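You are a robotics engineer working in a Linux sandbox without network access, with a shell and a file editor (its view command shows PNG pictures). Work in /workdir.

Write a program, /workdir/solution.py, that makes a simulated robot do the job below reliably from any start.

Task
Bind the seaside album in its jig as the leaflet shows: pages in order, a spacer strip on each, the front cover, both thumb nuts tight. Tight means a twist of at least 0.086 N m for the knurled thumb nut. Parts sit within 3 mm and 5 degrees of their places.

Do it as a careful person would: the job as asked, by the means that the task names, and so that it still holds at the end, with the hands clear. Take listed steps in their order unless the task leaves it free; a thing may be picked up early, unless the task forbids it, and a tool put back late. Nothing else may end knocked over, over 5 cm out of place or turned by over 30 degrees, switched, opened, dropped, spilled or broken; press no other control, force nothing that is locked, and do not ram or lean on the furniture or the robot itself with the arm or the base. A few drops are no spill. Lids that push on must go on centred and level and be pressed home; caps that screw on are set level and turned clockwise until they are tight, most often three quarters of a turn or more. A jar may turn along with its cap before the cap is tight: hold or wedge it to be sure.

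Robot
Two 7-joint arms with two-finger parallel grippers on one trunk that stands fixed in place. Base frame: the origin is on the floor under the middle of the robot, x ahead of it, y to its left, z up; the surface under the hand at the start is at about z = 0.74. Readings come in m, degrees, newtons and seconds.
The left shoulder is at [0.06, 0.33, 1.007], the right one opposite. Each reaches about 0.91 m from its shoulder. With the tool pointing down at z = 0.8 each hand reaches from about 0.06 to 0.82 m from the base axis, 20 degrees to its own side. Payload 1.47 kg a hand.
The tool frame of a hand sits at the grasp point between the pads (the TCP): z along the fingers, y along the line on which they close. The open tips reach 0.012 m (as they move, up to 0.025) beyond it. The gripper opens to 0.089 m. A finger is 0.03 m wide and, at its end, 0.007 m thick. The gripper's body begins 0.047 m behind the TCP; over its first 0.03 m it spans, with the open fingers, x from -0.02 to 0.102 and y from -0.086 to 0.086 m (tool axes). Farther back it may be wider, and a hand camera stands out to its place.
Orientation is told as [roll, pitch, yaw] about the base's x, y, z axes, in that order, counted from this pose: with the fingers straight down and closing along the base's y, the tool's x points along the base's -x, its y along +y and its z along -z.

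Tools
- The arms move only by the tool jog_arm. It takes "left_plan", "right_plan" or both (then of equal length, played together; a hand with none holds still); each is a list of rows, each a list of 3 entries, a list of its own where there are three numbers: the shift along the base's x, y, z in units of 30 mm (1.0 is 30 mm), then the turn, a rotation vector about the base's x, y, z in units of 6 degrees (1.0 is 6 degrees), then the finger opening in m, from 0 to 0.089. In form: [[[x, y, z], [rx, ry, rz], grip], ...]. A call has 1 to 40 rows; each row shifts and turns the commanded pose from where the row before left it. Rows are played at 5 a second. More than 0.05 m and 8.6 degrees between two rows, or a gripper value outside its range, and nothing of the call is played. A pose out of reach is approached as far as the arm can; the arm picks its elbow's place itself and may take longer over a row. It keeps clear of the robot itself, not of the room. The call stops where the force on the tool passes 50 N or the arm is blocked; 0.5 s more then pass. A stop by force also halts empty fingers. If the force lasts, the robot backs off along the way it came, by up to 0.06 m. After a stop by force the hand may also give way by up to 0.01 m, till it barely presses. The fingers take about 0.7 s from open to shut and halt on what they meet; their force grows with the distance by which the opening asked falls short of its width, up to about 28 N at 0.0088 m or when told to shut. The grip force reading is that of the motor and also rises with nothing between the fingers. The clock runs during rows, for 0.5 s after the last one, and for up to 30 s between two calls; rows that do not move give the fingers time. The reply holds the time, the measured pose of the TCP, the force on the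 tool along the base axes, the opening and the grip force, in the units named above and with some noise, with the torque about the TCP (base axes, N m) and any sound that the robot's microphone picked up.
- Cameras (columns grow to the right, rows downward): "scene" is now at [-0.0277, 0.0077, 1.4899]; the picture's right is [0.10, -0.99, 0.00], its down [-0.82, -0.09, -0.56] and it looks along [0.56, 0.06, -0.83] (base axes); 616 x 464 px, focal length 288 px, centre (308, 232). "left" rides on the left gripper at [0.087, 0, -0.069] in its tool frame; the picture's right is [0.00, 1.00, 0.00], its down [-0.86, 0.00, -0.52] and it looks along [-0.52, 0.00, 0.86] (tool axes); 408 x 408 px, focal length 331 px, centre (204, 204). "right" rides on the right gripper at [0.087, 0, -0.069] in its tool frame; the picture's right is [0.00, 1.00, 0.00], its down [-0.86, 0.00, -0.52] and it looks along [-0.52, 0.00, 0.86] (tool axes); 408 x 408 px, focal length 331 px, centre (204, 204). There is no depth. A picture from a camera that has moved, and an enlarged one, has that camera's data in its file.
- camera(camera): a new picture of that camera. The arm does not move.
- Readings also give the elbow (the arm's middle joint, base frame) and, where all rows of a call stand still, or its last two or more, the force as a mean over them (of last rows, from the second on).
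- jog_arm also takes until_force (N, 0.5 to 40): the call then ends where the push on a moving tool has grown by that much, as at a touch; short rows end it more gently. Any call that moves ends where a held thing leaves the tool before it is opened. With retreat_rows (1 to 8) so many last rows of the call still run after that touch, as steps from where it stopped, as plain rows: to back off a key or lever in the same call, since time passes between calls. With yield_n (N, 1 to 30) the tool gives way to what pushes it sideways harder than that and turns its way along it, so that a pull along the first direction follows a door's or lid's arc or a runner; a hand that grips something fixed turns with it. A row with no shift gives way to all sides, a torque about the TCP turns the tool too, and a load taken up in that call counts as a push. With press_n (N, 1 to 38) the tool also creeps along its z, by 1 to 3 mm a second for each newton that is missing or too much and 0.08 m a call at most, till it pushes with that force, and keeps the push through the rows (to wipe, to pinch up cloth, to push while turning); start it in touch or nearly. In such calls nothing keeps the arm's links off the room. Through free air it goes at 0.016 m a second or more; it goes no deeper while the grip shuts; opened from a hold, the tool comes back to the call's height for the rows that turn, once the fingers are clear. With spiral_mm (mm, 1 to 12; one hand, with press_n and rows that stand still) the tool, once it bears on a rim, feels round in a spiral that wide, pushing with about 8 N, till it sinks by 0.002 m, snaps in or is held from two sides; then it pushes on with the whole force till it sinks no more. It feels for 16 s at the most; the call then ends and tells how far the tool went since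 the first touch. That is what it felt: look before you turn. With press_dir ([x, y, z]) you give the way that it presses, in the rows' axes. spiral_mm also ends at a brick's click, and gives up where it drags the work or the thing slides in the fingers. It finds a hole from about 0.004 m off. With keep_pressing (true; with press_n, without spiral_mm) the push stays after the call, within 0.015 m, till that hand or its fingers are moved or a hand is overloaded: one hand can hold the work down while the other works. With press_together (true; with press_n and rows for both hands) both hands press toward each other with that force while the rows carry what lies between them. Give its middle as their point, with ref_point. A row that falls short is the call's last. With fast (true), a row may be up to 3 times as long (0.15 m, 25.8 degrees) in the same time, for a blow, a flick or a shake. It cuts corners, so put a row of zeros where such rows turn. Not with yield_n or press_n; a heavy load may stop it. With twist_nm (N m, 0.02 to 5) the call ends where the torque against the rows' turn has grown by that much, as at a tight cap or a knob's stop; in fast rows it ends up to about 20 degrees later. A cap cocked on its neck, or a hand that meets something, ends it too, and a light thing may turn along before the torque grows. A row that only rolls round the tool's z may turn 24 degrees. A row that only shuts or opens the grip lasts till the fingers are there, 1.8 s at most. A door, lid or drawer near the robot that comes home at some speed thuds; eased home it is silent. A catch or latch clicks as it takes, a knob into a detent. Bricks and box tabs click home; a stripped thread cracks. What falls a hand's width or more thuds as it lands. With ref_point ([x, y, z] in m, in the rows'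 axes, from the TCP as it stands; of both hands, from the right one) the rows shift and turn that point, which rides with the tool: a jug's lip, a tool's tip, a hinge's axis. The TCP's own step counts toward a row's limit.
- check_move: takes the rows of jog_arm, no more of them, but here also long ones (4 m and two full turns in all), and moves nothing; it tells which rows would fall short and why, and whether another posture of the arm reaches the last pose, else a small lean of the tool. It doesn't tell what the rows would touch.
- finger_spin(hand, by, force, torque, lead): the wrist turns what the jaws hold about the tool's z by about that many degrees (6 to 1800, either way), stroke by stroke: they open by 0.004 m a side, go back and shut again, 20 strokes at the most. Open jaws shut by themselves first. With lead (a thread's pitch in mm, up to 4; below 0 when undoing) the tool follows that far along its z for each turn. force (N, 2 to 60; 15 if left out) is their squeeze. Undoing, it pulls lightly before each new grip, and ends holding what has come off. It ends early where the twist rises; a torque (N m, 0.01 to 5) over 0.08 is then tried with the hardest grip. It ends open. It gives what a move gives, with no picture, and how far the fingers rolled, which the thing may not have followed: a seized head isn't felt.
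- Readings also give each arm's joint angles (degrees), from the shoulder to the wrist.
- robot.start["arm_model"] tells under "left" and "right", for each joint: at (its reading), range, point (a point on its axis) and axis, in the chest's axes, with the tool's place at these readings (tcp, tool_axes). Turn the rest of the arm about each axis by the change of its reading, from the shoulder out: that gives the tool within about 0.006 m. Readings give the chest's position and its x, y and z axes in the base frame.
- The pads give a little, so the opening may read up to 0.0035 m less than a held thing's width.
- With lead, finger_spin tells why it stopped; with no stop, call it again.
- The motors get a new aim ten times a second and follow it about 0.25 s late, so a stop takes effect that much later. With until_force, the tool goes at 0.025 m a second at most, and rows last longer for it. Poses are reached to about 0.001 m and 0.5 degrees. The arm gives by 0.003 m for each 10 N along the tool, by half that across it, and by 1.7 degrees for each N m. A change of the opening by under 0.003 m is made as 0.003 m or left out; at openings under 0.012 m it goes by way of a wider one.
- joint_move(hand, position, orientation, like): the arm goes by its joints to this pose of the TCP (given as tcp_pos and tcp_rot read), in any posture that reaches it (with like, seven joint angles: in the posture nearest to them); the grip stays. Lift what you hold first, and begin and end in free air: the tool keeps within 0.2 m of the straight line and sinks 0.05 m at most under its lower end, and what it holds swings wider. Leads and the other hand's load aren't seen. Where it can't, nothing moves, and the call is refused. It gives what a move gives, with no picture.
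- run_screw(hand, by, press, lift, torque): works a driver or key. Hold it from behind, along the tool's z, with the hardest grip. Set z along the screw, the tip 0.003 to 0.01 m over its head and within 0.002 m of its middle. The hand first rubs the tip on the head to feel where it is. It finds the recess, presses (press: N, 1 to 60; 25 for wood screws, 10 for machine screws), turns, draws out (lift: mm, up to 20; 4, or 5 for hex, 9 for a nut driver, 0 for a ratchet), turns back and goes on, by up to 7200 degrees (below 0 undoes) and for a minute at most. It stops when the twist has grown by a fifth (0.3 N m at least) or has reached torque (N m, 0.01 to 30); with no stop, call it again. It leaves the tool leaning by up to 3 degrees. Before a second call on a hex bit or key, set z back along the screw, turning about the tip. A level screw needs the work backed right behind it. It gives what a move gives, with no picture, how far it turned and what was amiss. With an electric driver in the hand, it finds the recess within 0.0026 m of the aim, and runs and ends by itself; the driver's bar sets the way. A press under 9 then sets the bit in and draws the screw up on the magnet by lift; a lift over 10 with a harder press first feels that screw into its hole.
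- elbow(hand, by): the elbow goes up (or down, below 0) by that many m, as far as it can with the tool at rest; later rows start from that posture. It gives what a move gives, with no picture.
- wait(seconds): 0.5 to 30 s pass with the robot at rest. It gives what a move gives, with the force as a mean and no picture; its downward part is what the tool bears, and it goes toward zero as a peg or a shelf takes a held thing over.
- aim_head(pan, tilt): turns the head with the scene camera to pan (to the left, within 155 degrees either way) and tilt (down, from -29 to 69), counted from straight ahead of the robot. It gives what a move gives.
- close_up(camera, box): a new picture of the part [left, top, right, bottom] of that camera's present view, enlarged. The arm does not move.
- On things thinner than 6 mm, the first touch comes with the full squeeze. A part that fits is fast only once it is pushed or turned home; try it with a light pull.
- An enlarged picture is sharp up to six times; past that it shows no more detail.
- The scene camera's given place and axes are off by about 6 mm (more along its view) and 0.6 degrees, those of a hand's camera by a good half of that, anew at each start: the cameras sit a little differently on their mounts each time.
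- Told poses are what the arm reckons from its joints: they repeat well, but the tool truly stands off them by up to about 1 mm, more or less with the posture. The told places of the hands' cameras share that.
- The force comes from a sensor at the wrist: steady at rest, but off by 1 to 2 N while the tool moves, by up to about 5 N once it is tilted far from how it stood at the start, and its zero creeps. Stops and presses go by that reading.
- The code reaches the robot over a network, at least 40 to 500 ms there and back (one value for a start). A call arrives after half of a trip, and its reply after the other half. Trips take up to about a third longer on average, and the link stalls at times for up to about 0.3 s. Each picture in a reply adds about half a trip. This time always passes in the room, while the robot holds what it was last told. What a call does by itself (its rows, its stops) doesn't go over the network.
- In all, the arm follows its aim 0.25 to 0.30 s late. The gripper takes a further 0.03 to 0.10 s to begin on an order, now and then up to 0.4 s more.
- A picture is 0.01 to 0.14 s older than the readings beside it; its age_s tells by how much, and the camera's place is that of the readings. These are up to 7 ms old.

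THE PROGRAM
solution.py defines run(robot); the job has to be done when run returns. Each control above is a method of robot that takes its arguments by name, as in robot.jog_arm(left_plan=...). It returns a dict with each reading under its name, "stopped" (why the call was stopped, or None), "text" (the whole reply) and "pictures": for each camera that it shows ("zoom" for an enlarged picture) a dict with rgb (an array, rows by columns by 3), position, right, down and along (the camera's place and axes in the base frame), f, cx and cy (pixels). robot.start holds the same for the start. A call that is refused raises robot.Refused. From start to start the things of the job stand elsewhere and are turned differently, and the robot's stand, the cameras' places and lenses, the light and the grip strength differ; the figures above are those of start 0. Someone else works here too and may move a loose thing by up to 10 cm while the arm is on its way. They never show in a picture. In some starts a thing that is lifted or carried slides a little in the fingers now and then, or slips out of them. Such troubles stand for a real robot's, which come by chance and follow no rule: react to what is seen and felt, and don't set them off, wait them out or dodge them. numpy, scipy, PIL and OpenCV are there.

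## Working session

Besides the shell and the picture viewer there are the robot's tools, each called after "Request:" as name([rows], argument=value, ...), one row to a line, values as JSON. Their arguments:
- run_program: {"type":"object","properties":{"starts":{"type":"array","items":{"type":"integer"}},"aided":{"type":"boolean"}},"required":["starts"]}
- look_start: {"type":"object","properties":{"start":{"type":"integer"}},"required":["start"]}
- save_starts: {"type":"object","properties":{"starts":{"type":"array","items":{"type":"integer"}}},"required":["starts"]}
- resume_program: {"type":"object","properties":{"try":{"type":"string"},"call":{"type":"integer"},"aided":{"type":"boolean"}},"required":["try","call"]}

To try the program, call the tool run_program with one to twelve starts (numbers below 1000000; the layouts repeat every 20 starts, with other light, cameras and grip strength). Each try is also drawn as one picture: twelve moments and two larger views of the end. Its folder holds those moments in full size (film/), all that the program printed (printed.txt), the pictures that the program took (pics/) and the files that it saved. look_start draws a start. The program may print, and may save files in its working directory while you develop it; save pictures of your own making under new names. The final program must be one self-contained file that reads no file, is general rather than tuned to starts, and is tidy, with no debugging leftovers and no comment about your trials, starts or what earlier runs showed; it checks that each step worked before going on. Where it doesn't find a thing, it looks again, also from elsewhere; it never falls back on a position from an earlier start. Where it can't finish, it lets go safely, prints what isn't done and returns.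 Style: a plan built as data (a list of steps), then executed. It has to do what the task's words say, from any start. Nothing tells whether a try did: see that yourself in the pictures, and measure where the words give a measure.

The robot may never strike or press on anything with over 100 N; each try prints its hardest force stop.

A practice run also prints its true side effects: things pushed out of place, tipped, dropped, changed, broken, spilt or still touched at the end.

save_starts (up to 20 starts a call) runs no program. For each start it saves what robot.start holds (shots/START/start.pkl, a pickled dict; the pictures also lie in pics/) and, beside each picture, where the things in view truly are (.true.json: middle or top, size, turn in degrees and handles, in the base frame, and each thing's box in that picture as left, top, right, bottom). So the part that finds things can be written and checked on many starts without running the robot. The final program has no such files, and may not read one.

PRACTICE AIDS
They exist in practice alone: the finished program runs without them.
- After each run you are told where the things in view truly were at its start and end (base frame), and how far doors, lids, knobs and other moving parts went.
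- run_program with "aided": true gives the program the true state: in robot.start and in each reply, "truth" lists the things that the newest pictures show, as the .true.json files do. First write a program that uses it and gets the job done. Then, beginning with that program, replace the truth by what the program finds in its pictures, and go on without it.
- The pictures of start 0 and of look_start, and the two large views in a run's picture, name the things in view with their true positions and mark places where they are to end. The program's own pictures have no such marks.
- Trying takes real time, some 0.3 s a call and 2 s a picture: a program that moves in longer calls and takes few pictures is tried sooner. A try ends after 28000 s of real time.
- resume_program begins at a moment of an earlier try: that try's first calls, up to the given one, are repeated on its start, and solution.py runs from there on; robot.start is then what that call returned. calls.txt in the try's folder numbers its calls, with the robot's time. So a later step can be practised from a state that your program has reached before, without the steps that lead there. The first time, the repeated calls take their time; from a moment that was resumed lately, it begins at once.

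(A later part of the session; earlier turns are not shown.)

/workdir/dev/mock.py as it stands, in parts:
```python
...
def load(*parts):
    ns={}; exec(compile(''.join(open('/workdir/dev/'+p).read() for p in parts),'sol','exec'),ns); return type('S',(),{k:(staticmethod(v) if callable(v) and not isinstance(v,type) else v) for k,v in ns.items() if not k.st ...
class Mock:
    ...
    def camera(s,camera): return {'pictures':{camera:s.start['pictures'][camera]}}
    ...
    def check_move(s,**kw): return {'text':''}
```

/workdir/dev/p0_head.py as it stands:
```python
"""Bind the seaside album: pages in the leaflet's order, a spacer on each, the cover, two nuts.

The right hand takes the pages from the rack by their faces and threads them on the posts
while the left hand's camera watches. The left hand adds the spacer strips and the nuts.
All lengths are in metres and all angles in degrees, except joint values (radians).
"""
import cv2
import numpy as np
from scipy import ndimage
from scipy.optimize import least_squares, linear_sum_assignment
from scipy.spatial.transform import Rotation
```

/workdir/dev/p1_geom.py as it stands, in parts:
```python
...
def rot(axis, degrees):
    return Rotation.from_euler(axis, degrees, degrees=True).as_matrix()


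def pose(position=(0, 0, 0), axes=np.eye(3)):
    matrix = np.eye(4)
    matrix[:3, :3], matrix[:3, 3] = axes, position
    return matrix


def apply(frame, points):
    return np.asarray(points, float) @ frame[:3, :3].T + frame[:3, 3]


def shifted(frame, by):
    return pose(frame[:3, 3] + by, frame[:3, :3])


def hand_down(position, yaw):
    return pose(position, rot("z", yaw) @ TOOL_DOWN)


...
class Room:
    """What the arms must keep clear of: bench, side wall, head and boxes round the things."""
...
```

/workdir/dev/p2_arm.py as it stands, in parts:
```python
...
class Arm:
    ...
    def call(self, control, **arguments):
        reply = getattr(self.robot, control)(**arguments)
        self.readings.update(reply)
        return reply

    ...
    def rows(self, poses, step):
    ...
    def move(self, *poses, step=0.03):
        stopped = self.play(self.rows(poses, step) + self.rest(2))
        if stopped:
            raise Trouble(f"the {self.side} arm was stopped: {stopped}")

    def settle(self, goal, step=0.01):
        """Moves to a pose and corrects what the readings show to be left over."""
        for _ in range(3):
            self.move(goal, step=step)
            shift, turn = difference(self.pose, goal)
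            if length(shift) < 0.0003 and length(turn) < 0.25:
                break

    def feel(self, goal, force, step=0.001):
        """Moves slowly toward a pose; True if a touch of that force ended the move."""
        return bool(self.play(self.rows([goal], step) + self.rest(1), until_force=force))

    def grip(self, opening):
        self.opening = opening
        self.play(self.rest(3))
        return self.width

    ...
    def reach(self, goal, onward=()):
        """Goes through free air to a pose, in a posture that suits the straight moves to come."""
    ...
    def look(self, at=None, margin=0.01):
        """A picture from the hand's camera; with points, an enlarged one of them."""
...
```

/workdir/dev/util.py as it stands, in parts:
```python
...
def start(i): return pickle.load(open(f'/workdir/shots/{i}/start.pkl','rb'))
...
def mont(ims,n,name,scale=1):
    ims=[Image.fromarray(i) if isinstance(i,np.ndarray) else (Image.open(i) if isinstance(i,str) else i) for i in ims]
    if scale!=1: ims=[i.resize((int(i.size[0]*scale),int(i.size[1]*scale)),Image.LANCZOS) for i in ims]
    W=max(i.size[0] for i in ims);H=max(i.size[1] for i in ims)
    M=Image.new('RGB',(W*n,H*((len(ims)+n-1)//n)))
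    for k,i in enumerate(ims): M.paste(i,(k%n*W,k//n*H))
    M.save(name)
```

```bash
cd /workdir/dev; cat p2_arm.py p3_pic.py e3.py devhook.py
```

```text
# ---------------------------------------------------------------------------------------------
# Moving an arm

FULLY_OPEN = 0.088


class Arm:
    def __init__(self, robot, side, readings, room):
        self.robot, self.side, self.readings, self.room = robot, side, readings, room
        self.other = None
        self.opening = min(self.width, FULLY_OPEN)
        shoulder = robot.start["arm_model"][side]["point"][0]
        self.shoulder = np.add(shoulder, robot.start["chest position"])
        mirror = -1 if side == "left" else 1
        self.joint_signs = np.array([mirror, 1, mirror, -1, mirror, 1, mirror])
        self.joint_zeros = np.array([0, 0, 0, 180, 0, 0, 0])
        self.mount = np.linalg.inv(self.pose) @ Picture(robot.start["pictures"][side]).frame
        self.random = np.random.default_rng(0)

    @property
    def pose(self):
        angles = self.readings[self.side + "_tcp_rot"]
        return pose(self.readings[self.side + "_tcp_pos"], rot("xyz", angles) @ TOOL_DOWN)

    @property
    def posture(self):
        told = np.array(self.readings[self.side + "_joint angles"])
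        return np.radians(self.joint_zeros + self.joint_signs * told)

    @property
    def width(self):
        return self.readings[self.side + "_gripper_width"]

    @property
    def force(self):
        return np.array(self.readings[self.side + "_wrist_force"])

    @property
    def torque(self):
        return np.array(self.readings[self.side + "_ft_torque"])

    def call(self, control, **arguments):
        reply = getattr(self.robot, control)(**arguments)
        self.readings.update(reply)
        return reply

    # Straight moves

    def rows(self, poses, step):
        rows, here = [], self.pose
        for goal in poses:
            shift, turn = difference(here, goal)
            count = int(max(length(shift) / step, length(turn) / min(8, 300 * step))) + 1
            rows += [[list(shift / count / 0.03), list(turn / count / 6), self.opening]] * count
            here = goal
        return rows

    def rest(self, count):
        return [[[0, 0, 0], [0, 0, 0], self.opening]] * count

    def play(self, rows, **guards):
        """Plays rows and tells why they were stopped, or None."""
        for first in range(0, len(rows), 40):
            reply = self.call("jog_arm", **{self.side + "_plan": rows[first:first + 40]}, **guards)
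            if reply["stopped"]:
                return reply["stopped"]
        return None

    def move(self, *poses, step=0.03):
        stopped = self.play(self.rows(poses, step) + self.rest(2))
        if stopped:
            raise Trouble(f"the {self.side} arm was stopped: {stopped}")

    def settle(self, goal, step=0.01):
        """Moves to a pose and corrects what the readings show to be left over."""
        for _ in range(3):
            self.move(goal, step=step)
            shift, turn = difference(self.pose, goal)
            if length(shift) < 0.0003 and length(turn) < 0.25:
                break

    def feel(self, goal, force, step=0.001):
        """Moves slowly toward a pose; True if a touch of that force ended the move."""
        return bool(self.play(self.rows([goal], step) + self.rest(1), until_force=force))

    def grip(self, opening):
        self.opening = opening
        self.play(self.rest(3))
        return self.width

    # Moves by the joints

    def margins(self, postures, at_work=False):
        """For each posture, the least gap to the room, to the robot and to the joints' ends."""
        centres = ball_centres(self.shoulder, postures)
        first, second = BALL_PAIRS
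        own = np.linalg.norm(centres[:, first] - centres[:, second], axis=2)
        own -= BALL_RADIUS[first] + BALL_RADIUS[second]
        theirs = ball_centres(self.other.shoulder, self.other.posture[None])[0]
        square = (centres ** 2).sum(2)[..., None] + (theirs ** 2).sum(1) - 2 * centres @ theirs.T
        other = (np.sqrt(abs(square)) - BALL_RADIUS).min(2) - BALL_RADIUS
        ends = 0.4 * np.minimum(postures - JOINT_LOW, JOINT_HIGH - postures)
        return np.hstack([self.room.gaps(centres, at_work), own, other, ends]).min(1)

    def track_margins(self, postures, poses):
        """The least margin along straight moves through the poses, from each posture."""
        track = follow(self.shoulder, postures, poses)
        margins = np.array([self.margins(one, at_work=True).min() for one in track])
        jerk = abs(np.diff(track, axis=1)).max(axis=(1, 2), initial=0)
        return np.minimum(margins, 0.2 * (np.radians(30) - jerk))

    def best_postures(self, goal, onward):
        """Postures at a pose from which the onward poses can be followed, the best first."""
        postures = postures_for(self.shoulder, goal)
        if len(postures):
            postures = postures[self.margins(postures, at_work=True) > 0.005]
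        if not len(postures):
            return postures
        margins = self.track_margins(postures, onward)
        elbow_height = link_frames(self.shoulder, postures)[0][:, 4, 2]
        upright = np.maximum(np.radians(10) - abs(postures[:, 1]), 0)
        way = np.linalg.norm(postures - self.posture, axis=1)
        merit = np.minimum(margins, 0.05) + 0.03 * elbow_height - 0.002 * way - 0.05 * upright
        order = np.argsort(-merit)
        return postures[order[margins[order] > 0.005]]

    def is_free(self, start, end, least):
        """Whether the straight line in joint space keeps the margin, or no less than its ends."""
        parts = np.linspace(0, 1, int(abs(end - start).max() / 0.04) + 2)
        margins = self.margins(start + np.outer(parts, end - start))
        return margins.min() >= min(least, margins[0] - 0.001, margins[-1] - 0.001)

    def route(self, start, end):
        """Postures to pass on a free way from start to end, or None."""
        for least in (0.04, 0.02, 0.008):
            if self.is_free(start, end, least):
                return [end]
            for count in (1, 2):
                parts = np.arange(1, count + 1)[:, None] / (count + 1)
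                for spread in np.linspace(0.15, 1.0, 150):
                    way = start + parts * (end - start) + self.random.normal(0, spread, (count, 7))
                    legs = zip([start, *way], [*way, end])
                    if (self.margins(way).min() > least and abs(way[:, 1]).min() > 0.17
                            and all(self.is_free(a, b, least) for a, b in legs)):
                        return [*way, end]
        return None

    def swing(self, end):
        """Goes by the joints to a posture, in legs on which the tool keeps near a straight line."""
        start = self.posture
        poses = tool_poses(self.shoulder, np.linspace(start, end, 13))
        points = np.array([one[:3, 3] for one in poses])
        bow = np.linalg.norm(points - np.linspace(points[0], points[-1], 13), axis=1).max()
        sag = min(points[0, 2], points[-1, 2]) - points[:, 2].min()
        if bow > 0.16 or sag > 0.04:
            self.swing((start + end) / 2)
            return self.swing(end)
        angles = Rotation.from_matrix(poses[-1][:3, :3] @ TOOL_DOWN).as_euler("xyz", degrees=True)
        like = (np.degrees(end) - self.joint_zeros) * self.joint_signs
        reply = self.call("joint_move", hand=self.side, position=list(points[-1]),
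                          orientation=list(angles), like=list(like))
        if reply["stopped"]:
            raise Trouble(f"the {self.side} arm was stopped: {reply['stopped']}")

    def reach(self, goal, onward=()):
        """Goes through free air to a pose, in a posture that suits the straight moves to come."""
        for attempt in range(4):
            way = None
            for end in self.best_postures(goal, onward)[3 * attempt::3][:5]:
                way = self.route(self.posture, end)
                if way:
                    break
            if not way:
                break
            try:
                for posture in way:
                    self.swing(posture)
            except self.robot.Refused:
                continue
            if self.track_margins(self.posture[None], onward)[0] > 0.003:
                return
        raise Trouble(f"the {self.side} arm finds no free way to {goal[:3, 3].round(3)}")

    def glide(self, *poses, onward=()):
        """Straight moves where the present posture allows them, else a move by the joints."""
        if self.track_margins(self.posture[None], [*poses, *onward])[0] > 0.015:
            self.move(*poses)
        else:
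            self.reach(poses[-1], onward)

    # The hand's camera

    def look(self, at=None, margin=0.01):
        """A picture from the hand's camera; with points, an enlarged one of them."""
        frame = self.pose @ self.mount
        if at is None:
            return Picture(self.robot.camera(camera=self.side)["pictures"][self.side], frame)
        whole = Picture(self.robot.start["pictures"][self.side], frame)
        reply = self.robot.close_up(camera=self.side, box=whole.box_round(at, margin))
        return Picture(reply["pictures"]["zoom"], frame)


# ---------------------------------------------------------------------------------------------
# Pictures


class Picture:
    def __init__(self, data, frame=None):
        self.rgb = np.asarray(data["rgb"], np.float32)
        self.focal, self.centre = data["f"], np.array([data["cx"], data["cy"]])
        if frame is None:
            axes = np.column_stack([data["right"], data["down"], data["along"]])
            frame = pose(data["position"], Rotation.from_matrix(axes).as_matrix())
        self.frame = frame

    def project(self, points):
        local = apply(np.linalg.inv(self.frame), points)
        return self.centre + self.focal * local[..., :2] / np.maximum(local[..., 2:], 1e-3)

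    def box_round(self, points, margin):
        """The box, of the picture's own shape, that shows these points with a margin."""
        points = np.atleast_2d(points)
        size = np.array(self.rgb.shape[1::-1])
        pixels = self.project(points)
        pad = self.focal * margin / length(points.mean(0) - self.frame[:3, 3])
        span = size * np.clip(((np.ptp(pixels, axis=0) + 2 * pad) / size).max(), 1 / 6, 0.95)
        corner = np.clip((pixels.min(0) + pixels.max(0) - span) / 2, 0, size - span)
        return [int(value) for value in (*corner, *(corner.astype(int) + span))]


BENCH_Z=.74
def grip_pose(phi,x,y):
    c,s=np.cos(np.radians(phi)),np.sin(np.radians(phi))
    return pose((x,y,0),np.array([[-c,0,s],[s,0,c],[0,1,0]]))
def setup(robot,J):
    rd=dict(robot.start); room=Room(J[1]-.665); B=pose([*J,0])
    room.boxes={'rack':(B,(-.066,-.32,0),(.066,-.12,.907)),'jig':(B,(-.066,-.085,0),(.066,.085,.81)),'leaf':(B,(.16,-.27,0),(.37,.27,1.01))}
    L,R=Arm(robot,'left',rd,room),Arm(robot,'right',rd,room); L.other,R.other=R,L
    return L,R,B
def page(L,R,B,off,half=.057,zc=.825,k=0):
    G=grip_pose(32,-half-.0115,.012)
    rack=B@pose((0,off,zc),rot('x',-90)); tilt=rot('x',-13)
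    held=lambda z,y=0: B@pose((0,.066+y,z),tilt)@pose((0,-.066,0))@G
    g=rack@G; pre=g@pose((0,0,-.05)); up=shifted(g,[0,0,.17])
    hover=held(.818); down=held(.803)
    out=shifted(down,[-.03,-.01,0])
    R.opening=.018
    seq=[g,up,held(.93,-.01),hover,down,out,shifted(out,[0,0,.06])]
    R.reach(shifted(pre,[0,0,.10]),[pre,*seq]); R.grip(.018)
    R.settle(pre,.02); R.look()
    R.robot.check_move(right_plan=R.rows(seq,.1)[:40])
    R.feel(g,4,.005); R.look(); R.grip(0); R.call('wait',seconds=.5); R.look()
    R.feel(shifted(g,[0,0,.03]),15,.005)
    R.move(up,held(.93,-.01),held(.85),step=.02); R.settle(hover); R.look()
    L.look(); posts=apply(B,[[-.035,.066,.818],[.035,.066,.818]]); L.look(posts)
    R.feel(down,3,.001); R.call('wait',seconds=.5); L.look(); R.look()
    R.grip(.008); L.look(); R.look()
    R.move(out,step=.004); L.look(); R.look()
    R.move(shifted(out,[0,0,.06]))
def run(robot):
    J=[t for t in robot.start['truth'] if 'back cover' in t['name']][0]['centre'][:2]
    L,R,B=setup(robot,J)
    obs=B@hand_down((0,.138,.90),90)
    L.reach(obs); L.look(); posts=apply(B,[[-.035,.066,.81],[.035,.066,.81]]); L.look(posts)
    page(L,R,B,-.221)

# ---- development hooks
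import json as _json, time as _time
from PIL import Image as _Image
np.set_printoptions(precision=4,suppress=True,linewidth=220)
class _Log:
    def __init__(s,robot):
        s._r=robot; s.start=robot.start; s.Refused=robot.Refused; s.n=0; s.last=dict(robot.start); s.tag=''
    def __getattr__(s,name):
        f=getattr(s._r,name)
        def g(**kw):
            s.n+=1
            try: r=f(**kw)
            except s.Refused as e:
                print(s.n,name,'REFUSED',e); raise
            if name in('camera','close_up'):
                pic=list(r['pictures'].values())[0]
                d={k:(v.tolist() if isinstance(v,np.ndarray) else v) for k,v in pic.items() if k!='rgb'}
                d['state']={k:v for k,v in s.last.items() if k.startswith(('left','right'))}; d['truth']=r.get('truth'); d['camera']=kw['camera']
                nm=f"p{s.n:03d}"; _Image.fromarray(pic['rgb']).save(nm+'.png'); _json.dump(d,open(nm+'.json','w'))
                print(s.n,name,kw.get('camera'),kw.get('box',''))
            elif name=='check_move': print(s.n,name,r['text'])
            else:
                s.last.update(r)
                h=kw.get('hand') or ('right' if 'right_plan' in kw else 'left')
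                q=np.array(r[h+'_joint angles']); q[3]=180-q[3]
                if h=='left': q[::2]*=-1
                extra=[l for l in r['text'].split('\n') if not l.startswith(('left','right','time','chest','head','stops so','hardest'))]
                opt={k:v for k,v in kw.items() if k not in('hand','position','orientation','like','left_plan','right_plan')}
                lk=''
                if 'like' in kw:
                    w=np.array(kw['like']); w[3]=180-w[3]
                    if h=='left': w[::2]*=-1
                    lk=f' dq={abs(w-q).max():.0f}'
                print(f"{s.n} {name[:5]} {h[0]} t={r['time']} p={r[h+'_tcp_pos']} r={r[h+'_tcp_rot']} F={r[h+'_wrist_force']} T={r[h+'_ft_torque']} w={r[h+'_gripper_width']} g={r[h+'_grasp_force']} q={q.round().astype(int).tolist()}{lk}",opt or '',('STOP '+str(r['stopped'])) if r['stopped'] else '',extra or '')
            return r
        return g
_run=run
def run(robot):
    t=_time.process_time()
    try: _run(_Log(robot))
    finally: print('cpu',round(_time.process_time()-t,1))
```

```bash
cd /workdir/dev; cat mock.py t1.py util.py
```

```text
import util, numpy as np
def load(*parts):
    ns={}; exec(compile(''.join(open('/workdir/dev/'+p).read() for p in parts),'sol','exec'),ns); return type('S',(),{k:(staticmethod(v) if callable(v) and not isinstance(v,type) else v) for k,v in ns.items() if not k.startswith('__')}),ns
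class Mock:
    class Refused(Exception): pass
    def __init__(s,S,i):
        s.S=S; s.start=util.start(i); s.start['truth']=util.truth(i); s.st=dict(s.start); s.sh={'left':np.array([.06,.33,1.007]),'right':np.array([.06,-.33,1.007])}; s.nj=0
    def sg(s,h): m=-1 if h=='left' else 1; return np.array([m,1,m,-1,m,1,m])
    def q(s,h): return np.radians(np.array([0,0,0,180,0,0,0])+s.sg(h)*s.st[h+'_joint angles'])
    def setq(s,h,q):
        P=s.S.tool_poses(s.sh[h],q[None])[0]
        s.st[h+'_joint angles']=list((np.degrees(q)-[0,0,0,180,0,0,0])*s.sg(h)); s.st[h+'_tcp_pos']=list(P[:3,3].round(4))
        s.st[h+'_tcp_rot']=list(s.S.Rotation.from_matrix(P[:3,:3]@s.S.TOOL_DOWN).as_euler('xyz',degrees=True).round(1))
        s.st['stopped']=None; s.st['text']=''; return dict(s.st)
    def jog_arm(s,left_plan=None,right_plan=None,**kw):
        h='left' if left_plan else 'right'; P=s.S.tool_poses(s.sh[h],s.q(h)[None])[0]; ps=[]
        for d,r,g in left_plan or right_plan:
            P=s.S.pose(P[:3,3]+np.array(d)*.03,s.S.Rotation.from_rotvec(np.array(r)*6,degrees=True).as_matrix()@P[:3,:3]); ps.append(P)
        s.st[h+'_gripper_width']=g
        return s.setq(h,s.S.follow(s.sh[h],s.q(h)[None],ps)[0,-1])
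    def joint_move(s,hand,position,orientation,like):
        s.nj+=1; s.st[hand+'_joint angles']=like; return s.setq(hand,s.q(hand))
    def camera(s,camera): return {'pictures':{camera:s.start['pictures'][camera]}}
    def close_up(s,camera,box): return {'pictures':{'zoom':s.start['pictures'][camera]}}
    def wait(s,seconds): return dict(s.st)
    def check_move(s,**kw): return {'text':''}
from mock import *
S,ns=load('p0_head.py','p1_geom.py','p2_arm.py','p3_pic.py','e3.py'); globals().update({k:v for k,v in ns.items() if k[0]!='_'})
np.set_printoptions(precision=0,suppress=True,linewidth=200)
def why(R,track):
    C=ball_centres(R.shoulder,track); a,b=BALL_PAIRS
    own=np.linalg.norm(C[:,a]-C[:,b],axis=2)-BALL_RADIUS[a]-BALL_RADIUS[b]; g=R.room.gaps(C,True); e=.4*np.minimum(track-JOINT_LOW,JOINT_HIGH-track)
    f=lambda m:(round(m.min()*1000),*map(int,np.unravel_index(m.argmin(),m.shape)))
    o=f(own); return f"own{o[0],o[1],int(a[o[2]]),int(b[o[2]])} room{f(g)} ends{f(e)} all {R.margins(track,True).min()*1000:.0f} jerk {np.degrees(abs(np.diff(track,axis=0)).max()):.0f} n={len(track)}"
if __name__=='__main__':
 for i in (1,7,6,0,18,11,10):
  J=util.jig(i); L,R,B=setup(Mock(S,i),J); L.reach(B@hand_down((0,.138,.90),90))
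  for off,phi in((-.221,32),(-.133,30),(-.265,30),(-.177,30),(-.31,30),(-.31,25)):
    G=grip_pose(phi,-.057-.0115,.012)
    rack=B@pose((0,off,.825),rot('x',-90)); tilt=rot('x',-13)
    held=lambda z,y=0: B@pose((0,.066+y,z),tilt)@pose((0,-.066,0))@G
    g=rack@G; pre=g@pose((0,0,-.04)); up=shifted(g,[0,0,.17])
    hover=held(.818); down=held(.803)
    out=shifted(down,[-.025,0,0])
    seq=[pre,g,up,held(.92,-.01),hover,down,out]
    Q=postures_for(R.shoulder,shifted(pre,[0,0,.08])); m=R.track_margins(Q,seq); k=m.argmax(); tr=follow(R.shoulder,Q[k][None],seq)[0]
    print(J*100,off,phi,round(m[k]*1000),np.degrees(tr[0]),np.degrees(tr[-1]),why(R,tr))
import json, pickle, numpy as np, cv2
from PIL import Image, ImageDraw
def loadpic(path):
    path=path.replace('.png','').replace('.json','')
    p=json.load(open(path+'.json'))
    for k in ('position','right','down','along'): p[k]=np.array(p[k])
    p['rgb']=np.array(Image.open(path+'.png').convert('RGB'))
    return p
def start(i): return pickle.load(open(f'/workdir/shots/{i}/start.pkl','rb'))
def truth(i):
    th={}
    for c in ['scene','left','right']:
        for t in json.load(open(f'/workdir/shots/{i}/pics/000_{c}.true.json'))['things']:
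            th[(t['name'],tuple(t['centre']))]=t
    return list(th.values())
def jig(i): return np.array([t for t in truth(i) if t['name']=='album back cover'][0]['centre'][:2])
def ray(p,u,v): return p['along']+(u-p['cx'])/p['f']*p['right']+(v-p['cy'])/p['f']*p['down']
def onz(p,u,v,z):
    d=ray(p,u,v); return p['position']+d*(z-p['position'][2])/d[2]
def proj(p,X):
    d=np.asarray(X,float)-p['position']; w=d@p['along']
    return np.stack([p['cx']+p['f']*(d@p['right'])/w,p['cy']+p['f']*(d@p['down'])/w],-1)
def ortho(p,z,x0,x1,y0,y1,res):
    xs=np.arange(x1,x0,-res); ys=np.arange(y1,y0,-res)
    X,Y=np.meshgrid(xs,ys,indexing='ij')
    uv=proj(p,np.stack([X,Y,np.full_like(X,z)],-1)).astype(np.float32)-0.5
    return cv2.remap(p['rgb'],uv[...,0],uv[...,1],cv2.INTER_LINEAR)
def mont(ims,n,name,scale=1):
    ims=[Image.fromarray(i) if isinstance(i,np.ndarray) else (Image.open(i) if isinstance(i,str) else i) for i in ims]
    if scale!=1: ims=[i.resize((int(i.size[0]*scale),int(i.size[1]*scale)),Image.LANCZOS) for i in ims]
    W=max(i.size[0] for i in ims);H=max(i.size[1] for i in ims)
    M=Image.new('RGB',(W*n,H*((len(ims)+n-1)//n)))
    for k,i in enumerate(ims): M.paste(i,(k%n*W,k//n*H))
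    M.save(name)
```

View /workdir/start0/pics/000_scene.png

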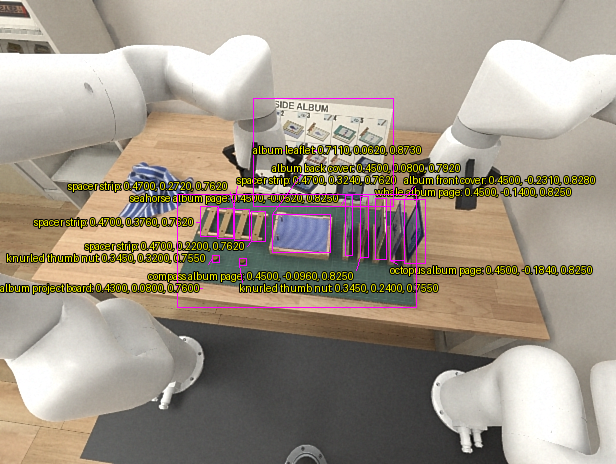

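```bash
cd /workdir; ls runs/003_start2 runs/003_start2/pics runs/002_start0/pics; python3 -c "
import json
t=json.load(open('shots/0/pics/000_scene.true.json'))
for x in t['things']: print(x)
print([k for k in t])
"; cat runs/005_start1/printed.txt | tail -30
```

```text
runs/002_start0/pics:
000_left.json
000_left.png
000_right.json
000_right.png
000_scene.json
000_scene.png
003_zoom.json
003_zoom.png
004_zoom.json
004_zoom.png
005_zoom.json
005_zoom.png
006_zoom.json
006_zoom.png
007_zoom.json
007_zoom.png
008_zoom.json
008_zoom.png
009_zoom.json
009_zoom.png
010_zoom.json
010_zoom.png
013_zoom.json
013_zoom.png

runs/003_start2:
a0.json
a0.png
a1.json
a1.png
a2.json
a2.png
b0.json
b0.png
b1.json
b1.png
b2.json
b2.png
c0.json
c0.png
c1.json
c1.png
c2.json
c2.png
c3.json
c3.png
calls.txt
d0.json
d0.png
d1.json
d1.png
e0.json
e0.png
e1.json
e1.png
e2.json
e2.png
e3.json
e3.png
f0.json
f0.png
f1.json
f1.png
film
film.png
g0.json
g0.png
g1.json
g1.png
h0.json
h0.png
h1.json
h1.png
i0.json
i0.png
i1.json
i1.png
i2.json
i2.png
j0.json
j0.png
j1.json
j1.png
j2.json
j2.png
pics
printed.txt
solution.py

runs/003_start2/pics:
000_left.json
000_left.png
000_right.json
000_right.png
000_scene.json
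000_scene.png
002_left.json
002_left.png
003_zoom.json
003_zoom.png
004_zoom.json
004_zoom.png
007_left.json
007_left.png
008_zoom.json
008_zoom.png
009_zoom.json
009_zoom.png
011_left.json
011_left.png
012_zoom.json
012_zoom.png
013_zoom.json
013_zoom.png
014_zoom.json
014_zoom.png
018_left.json
018_left.png
019_zoom.json
019_zoom.png
025_left.json
025_left.png
026_zoom.json
026_zoom.png
027_zoom.json
027_zoom.png
028_zoom.json
028_zoom.png
033_left.json
033_left.png
035_zoom.json
035_zoom.png
037_left.json
037_left.png
038_zoom.json
038_zoom.png
041_left.json
041_left.png
042_zoom.json
042_zoom.png
045_right.json
045_right.png
046_zoom.json
046_zoom.png
047_zoom.json
047_zoom.png
049_right.json
049_right.png
050_zoom.json
050_zoom.png
051_zoom.json
051_zoom.png
{'name': 'whale album page', 'centre': [0.45, -0.14, 0.825], 'size': [0.152, 0.114, 0.005], 'yaw': 90.0, 'tilt': 91, 'foot_top_z': [0.749, 0.901], 'box': [375, 198, 386, 259]}
{'name': 'spacer strip', 'centre': [0.47, 0.22, 0.762], 'size': [0.02, 0.114, 0.003], 'yaw': -90.0, 'tilt': 0, 'foot_top_z': [0.761, 0.764], 'box': [251, 211, 265, 241]}
{'name': 'seahorse album page', 'centre': [0.45, -0.052, 0.825], 'size': [0.152, 0.114, 0.005], 'yaw': 90.0, 'tilt': 91, 'foot_top_z': [0.749, 0.901], 'box': [345, 195, 352, 255]}
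{'name': 'spacer strip', 'centre': [0.47, 0.272, 0.762], 'size': [0.02, 0.114, 0.003], 'yaw': -90.0, 'tilt': 0, 'foot_top_z': [0.761, 0.764], 'box': [234, 209, 249, 240]}
{'name': 'octopus album page', 'centre': [0.45, -0.184, 0.825], 'size': [0.152, 0.114, 0.005], 'yaw': 90.0, 'tilt': 91, 'foot_top_z': [0.749, 0.901], 'box': [390, 199, 404, 260]}
{'name': 'spacer strip', 'centre': [0.47, 0.324, 0.762], 'size': [0.02, 0.114, 0.003], 'yaw': -90.0, 'tilt': 0, 'foot_top_z': [0.761, 0.764], 'box': [217, 208, 233, 238]}
{'name': 'compass album page', 'centre': [0.45, -0.096, 0.825], 'size': [0.152, 0.114, 0.005], 'yaw': 90.0, 'tilt': 91, 'foot_top_z': [0.749, 0.901], 'box': [360, 196, 368, 257]}
{'name': 'spacer strip', 'centre': [0.47, 0.376, 0.762], 'size': [0.02, 0.114, 0.003], 'yaw': -90.0, 'tilt': 0, 'foot_top_z': [0.761, 0.764], 'box': [200, 206, 218, 236]}
{'name': 'album front cover', 'centre': [0.45, -0.231, 0.828], 'size': [0.158, 0.12, 0.003], 'yaw': -3.0, 'tilt': 90, 'foot_top_z': [0.749, 0.907], 'box': [404, 199, 425, 263]}
{'name': 'knurled thumb nut', 'centre': [0.345, 0.24, 0.755], 'size': [0.018, 0.018, 0.013], 'yaw': 90.0, 'tilt': 0, 'foot_top_z': [0.749, 0.762], 'box': [239, 258, 246, 265]}
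{'name': 'knurled thumb nut', 'centre': [0.345, 0.32, 0.755], 'size': [0.018, 0.018, 0.013], 'yaw': 90.0, 'tilt': 0, 'foot_top_z': [0.749, 0.762], 'box': [212, 255, 219, 262]}
{'name': 'album back cover', 'centre': [0.45, 0.08, 0.792], 'size': [0.158, 0.12, 0.035], 'yaw': -90.0, 'tilt': 0, 'foot_top_z': [0.775, 0.81], 'box': [272, 214, 330, 252]}
{'name': 'album project board', 'centre': [0.43, 0.08, 0.76], 'size': [0.66, 0.32, 0.04], 'yaw': -90.0, 'tilt': 0, 'foot_top_z': [0.74, 0.78], 'box': [177, 194, 416, 307]}
{'name': 'album leaflet', 'centre': [0.711, 0.062, 0.873], 'size': [0.42, 0.193, 0.265], 'yaw': -92.0, 'tilt': 0, 'foot_top_z': [0.74, 1.005], 'box': [253, 98, 393, 206]}
['time_s', 'things']
1 joint l t=2.3 p=[0.4002, 0.1182, 0.9002] r=[0.2, -0.1, 90.0] F=[0.1, 0.0, 0.3] T=[-0.02, 0.02, 0.01] w=0.0889 g=0.1 q=[14, -11, -45, 43, -10, 52, 66] dq=1   
2 camera left 
3 close_up left [99, 0, 301, 202]
cpu 0.4
Traceback (most recent call last):
  File "solution.py", line 502, in run
    try: _run(_Log(robot))
         ~~~~^^^^^^^^^^^^^
  File "solution.py", line 461, in run
    page(L,R,B,-.221)
    ~~~~^^^^^^^^^^^^^
  File "solution.py", line 445, in page
    R.reach(shifted(pre,[0,0,.10]),[pre,*seq]); R.grip(.018)
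    ~~~~~~~^^^^^^^^^^^^^^^^^^^^^^^^^^^^^^^^^^^
  File "solution.py", line 378, in reach
    raise Trouble(f"the {self.side} arm finds no free way to {goal[:3, 3].round(3)}")
<run_path>.Trouble: the right arm finds no free way to [ 0.305 -0.241  0.955]
```

```bash
cd /workdir/dev; python3 -c "
import util,glob
util.mont([f'/workdir/runs/002_start0/pics/{n:03d}_zoom.png' for n in (3,4,5,6,7,8)],3,'/workdir/view/a.png',0.8)
util.mont(sorted(glob.glob('/workdir/runs/003_start2/[a-j][0-9].png')),7,'/workdir/view/b.png',0.6)
"
```

```text
(no output)
```

View /workdir/view/a.png

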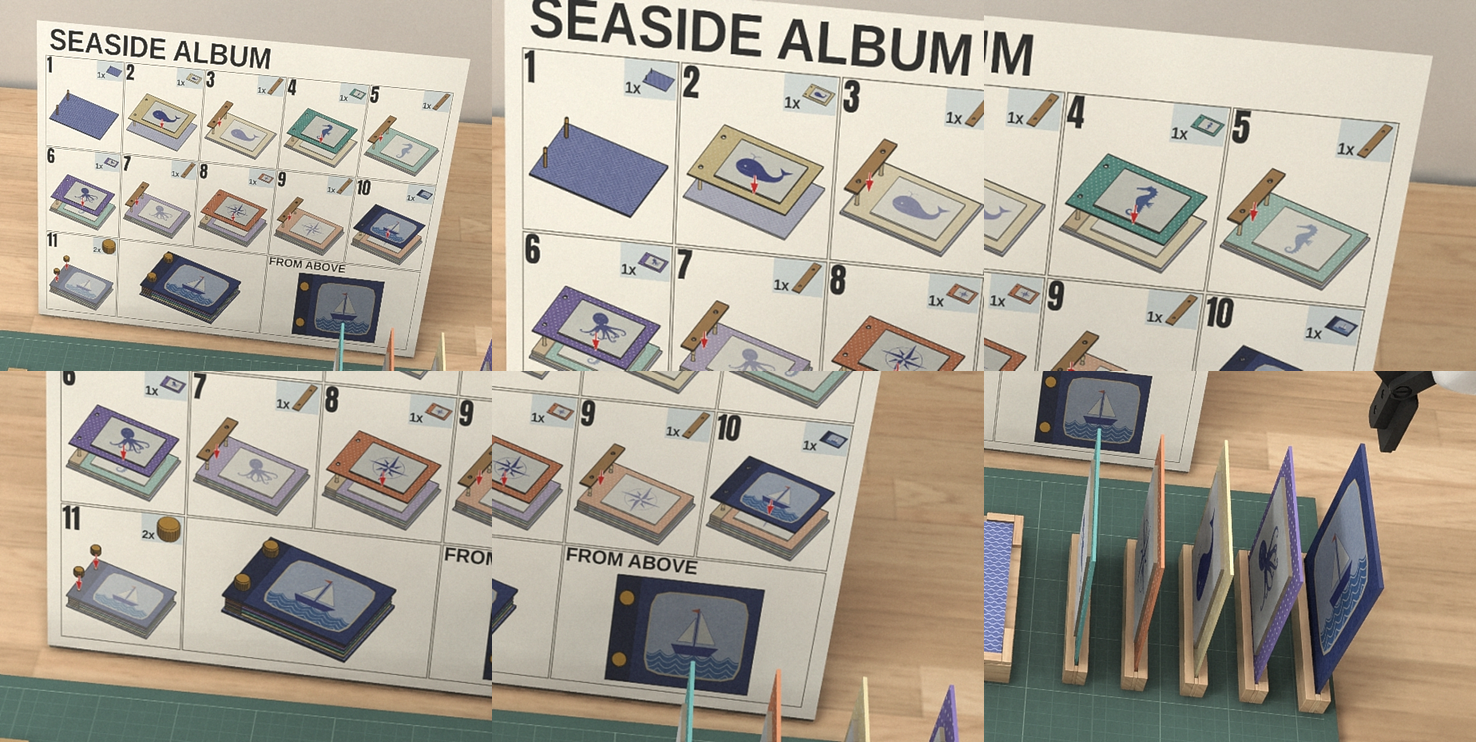

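View /workdir/view/b.png

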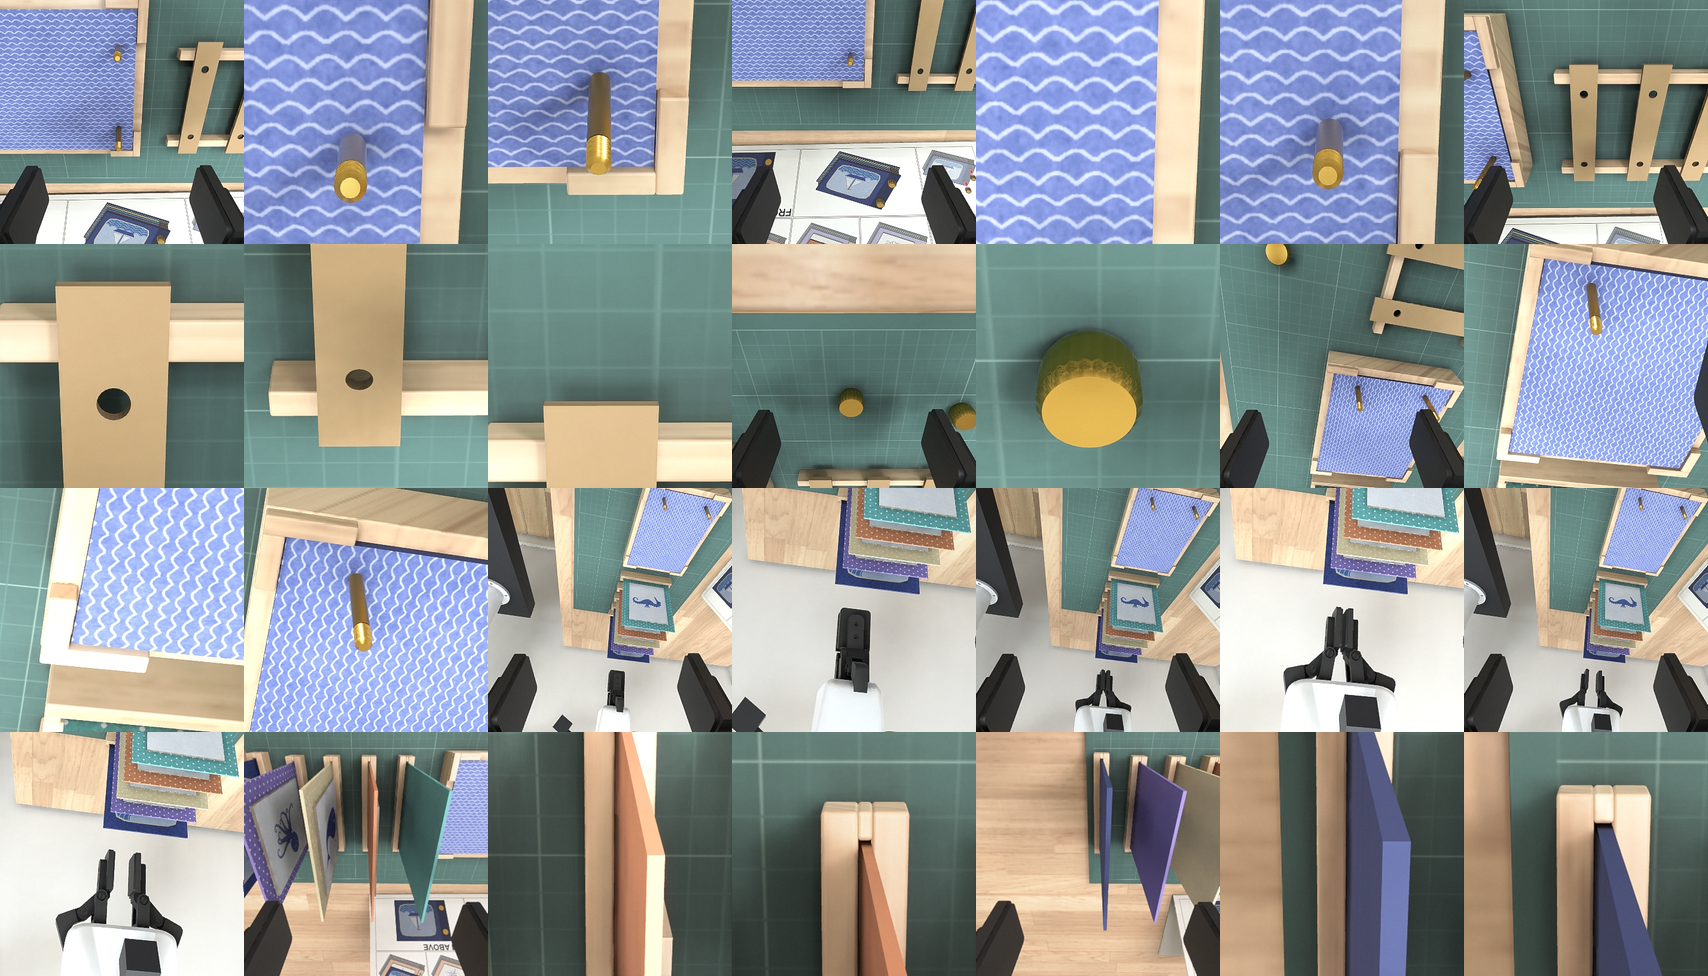

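```bash
cd /workdir/dev; cat > e3.py <<'EOF'

BENCH_Z=.74
def grip_pose(phi,x,y):
    c,s=np.cos(np.radians(phi)),np.sin(np.radians(phi))
    return pose((x,y,0),np.array([[-c,0,s],[s,0,c],[0,1,0]]))
def setup(robot,J):
    rd=dict(robot.start); room=Room(J[1]-.665); B=pose([*J,0])
    room.boxes={'rack':(B,(-.066,-.32,0),(.066,-.12,.907)),'jig':(B,(-.066,-.085,0),(.066,.085,.81)),'leaf':(B,(.16,-.27,0),(.37,.27,1.01))}
    L,R=Arm(robot,'left',rd,room),Arm(robot,'right',rd,room); L.other,R.other=R,L
    return L,R,B
def page(L,R,B,off,half=.057,zc=.825,k=0):
    G=grip_pose(32,-half-.0115,.012)
    rack=B@pose((0,off,zc),rot('x',-90)); tilt=rot('x',-13)
    held=lambda z,y=0: B@pose((0,.066+y,z),tilt)@pose((0,-.066,0))@G
    g=rack@G; pre=g@pose((0,0,-.04)); up=shifted(g,[0,0,.17])
    hover=held(.818); down=held(.803)
    out=shifted(down,[-.025,0,0])
    R.opening=.018
    seq=[g,up,held(.92,-.01),hover,down,out]
    R.reach(shifted(pre,[0,0,.08]),[pre,*seq]); R.grip(.018); R.look()
    R.settle(pre,.02); R.look(); R.robot.camera(camera='scene')
    R.robot.check_move(right_plan=R.rows(seq,.1)[:40])
    R.feel(g,4,.005); R.look(); R.grip(0); R.call('wait',seconds=.5); R.look()
    R.feel(shifted(g,[0,0,.03]),15,.005)
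    R.move(up,held(.92,-.01),held(.85),step=.02); R.settle(hover); R.look()
    L.look(); posts=apply(B,[[-.035,.066,.818],[.035,.066,.818]]); L.look(posts)
    R.feel(down,3,.001); R.call('wait',seconds=.5); L.look(); R.look()
    R.grip(.008); L.look(); R.look()
    R.move(out,step=.004); L.look(); R.look()
    R.move(shifted(out,[0,0,.06]))
def run(robot):
    J=[t for t in robot.start['truth'] if 'back cover' in t['name']][0]['centre'][:2]
    L,R,B=setup(robot,J)
    obs=B@hand_down((0,.138,.90),90)
    L.reach(obs); L.look(); posts=apply(B,[[-.035,.066,.81],[.035,.066,.81]]); L.look(posts)
    page(L,R,B,-.221)
EOF
cat p0_head.py p1_geom.py p2_arm.py p3_pic.py e3.py devhook.py > ../solution.py
```

```text
(no output)
```

Request:
run_program(starts=[14], aided=true)

```text
start 14: the program ran to its end; ended at 53 s after 38 calls; force stops 0; side effects: none; picture: runs/006_start14/film.png
truly, at the start (base frame, m): whale album page middle [0.5, -0.19, 0.825], turned 90.0 degrees; spacer strip middle [0.52, 0.17, 0.762], turned -90.0 degrees; seahorse album page middle [0.5, -0.102, 0.825], turned 90.0 degrees; spacer strip middle [0.52, 0.222, 0.762], turned -90.0 degrees; octopus album page middle [0.5, -0.234, 0.825], turned 90.0 degrees; spacer strip middle [0.52, 0.274, 0.762], turned -90.0 degrees; compass album page middle [0.5, -0.146, 0.825], turned 90.0 degrees; spacer strip middle [0.52, 0.326, 0.762], turned -90.0 degrees; album front cover middle [0.5, -0.279, 0.828], turned 90.0 degrees; knurled thumb nut middle [0.424, 0.181, 0.755], turned -49.0 degrees; album back cover middle [0.5, 0.03, 0.792], turned -90.0 degrees; album project board middle [0.48, 0.03, 0.76], turned -90.0 degrees; album leaflet middle [0.763, 0.004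, 0.873], turned -90.0 degrees
truly, at the end (base frame, m): whale album page middle [0.498, 0.03, 0.781], turned -91.0 degrees; spacer strip middle [0.52, 0.17, 0.762], turned -90.0 degrees; seahorse album page middle [0.5, -0.102, 0.825], turned 90.0 degrees; spacer strip middle [0.52, 0.222, 0.762], turned -90.0 degrees; octopus album page middle [0.5, -0.234, 0.825], turned 90.0 degrees; spacer strip middle [0.52, 0.274, 0.762], turned -90.0 degrees; compass album page middle [0.5, -0.146, 0.825], turned 90.0 degrees; spacer strip middle [0.52, 0.326, 0.762], turned -90.0 degrees; album front cover middle [0.5, -0.279, 0.828], turned 90.0 degrees; knurled thumb nut middle [0.424, 0.181, 0.755], turned -49.0 degrees; knurled thumb nut middle [0.409, 0.269, 0.755], turned -134.0 degrees; album back cover middle [0.499, 0.03, 0.792], turned -90.0 degrees; album project board middle [0.48, 0.03, 0.76], turned -90.0 degrees; album leaflet middle [0.763, 0.004, 0.873], turned -90.0 degrees
.17, 0.18, 0.13] w=0.0176 g=0.1 q=[75, -1, -27, 27, 101, -24, 121]   
12 camera right 
13 camera scene 
14 check_move every row is in reach
15 jog_a r t=22.8 p=[0.4309, -0.1906, 0.8132] r=[-0.5, -31.7, 0.3] F=[0.7, -1.2, 0.8] T=[0.16, 0.16, 0.11] w=0.0176 g=0.0 q=[72, 7, -28, 23, 74, -20, 148] {'until_force': 4}  
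16 camera right 
17 jog_a r t=24.7 p=[0.4309, -0.1919, 0.8132] r=[-0.7, -31.7, 0.2] F=[0.7, -3.8, 2.9] T=[0.04, 0.19, 0.07] w=0.0019 g=20.0 q=[72, 7, -28, 24, 74, -20, 148]   
18 wait l t=25.9 p=[0.5, 0.1683, 0.9003] r=[0.1, -0.1, 90.0] F=[0.1, -0.1, -0.3] T=[0.01, 0.02, 0.0] w=0.0888 g=0.1 q=[47, 12, -70, 57, 15, 54, 59] {'seconds': 0.5}  
19 camera right 
20 jog_a r t=28.4 p=[0.4312, -0.1891, 0.8432] r=[0.3, -31.7, -0.2] F=[0.9, -1.1, 0.5] T=[0.15, 0.22, 0.11] w=0.0019 g=20.4 q=[72, 3, -28, 32, 104, -21, 115] {'until_force': 15}  
21 jog_a r t=34.3 p=[0.4318, 0.043, 0.8623] r=[78.6, -7.0, -31.6] F=[0.6, -1.4, -1.5] T=[0.17, -0.04, 0.18] w=0.0019 g=20.8 q=[89, 19, -49, 31, 161, 65, 103]   
22 jog_a r t=36.2 p=[0.4313, 0.0436, 0.8303] r=[79.1, -7.2, -31.1] F=[0.5, -1.6, -1.5] T=[0.19, -0.05, 0.18] w=0.0019 g=20.1 q=[87, 28, -45, 32, 164, 73, 105]   
23 jog_a r t=37.6 p=[0.4312, 0.0437, 0.8304] r=[78.8, -6.7, -31.6] F=[0.6, -1.4, -1.4] T=[0.18, -0.04, 0.18] w=0.0019 g=20.4 q=[87, 28, -45, 32, 165, 72, 105]   
24 jog_a r t=38.9 p=[0.4322, 0.0434, 0.8302] r=[79.1, -7.1, -31.1] F=[0.8, -1.6, -1.5] T=[0.19, -0.03, 0.23] w=0.0019 g=20.3 q=[87, 28, -45, 32, 164, 73, 105]   
25 camera right 
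26 camera left 
27 close_up left [100, 0, 311, 211]
28 jog_a r t=44.2 p=[0.4317, 0.0432, 0.8155] r=[78.8, -6.5, -31.6] F=[0.3, -1.5, -1.6] T=[0.2, -0.06, 0.15] w=0.0019 g=20.7 q=[85, 31, -43, 33, 166, 75, 106] {'until_force': 3}  
29 wait l t=45.4 p=[0.5, 0.1683, 0.9002] r=[0.1, -0.1, 90.0] F=[0.2, -0.3, -0.1] T=[0.04, 0.03, 0.01] w=0.0888 g=0.1 q=[47, 12, -70, 57, 15, 54, 59] {'seconds': 0.5}  
30 camera left 
31 camera right 
32 jog_a r t=47.4 p=[0.4316, 0.0432, 0.8154] r=[78.8, -6.5, -31.6] F=[0.3, -1.6, -1.6] T=[0.18, -0.07, 0.19] w=0.008 g=0.3 q=[85, 31, -43, 33, 166, 75, 106]   
33 camera left 
34 camera right 
35 jog_a r t=50.7 p=[0.4071, 0.043, 0.8157] r=[79.1, -6.9, -31.1] F=[0.4, -1.4, -1.2] T=[0.19, -0.1, 0.16] w=0.008 g=0.2 q=[88, 29, -42, 29, 168, 76, 104]   
36 camera left 
37 camera right 
38 jog_a r t=52.9 p=[0.4061, 0.0438, 0.8753] r=[79.0, -6.9, -31.6] F=[0.7, -1.5, -1.2] T=[0.2, -0.07, 0.2] w=0.008 g=0.1 q=[91, 12, -48, 28, 163, 62, 97]   
cpu 2.4
```

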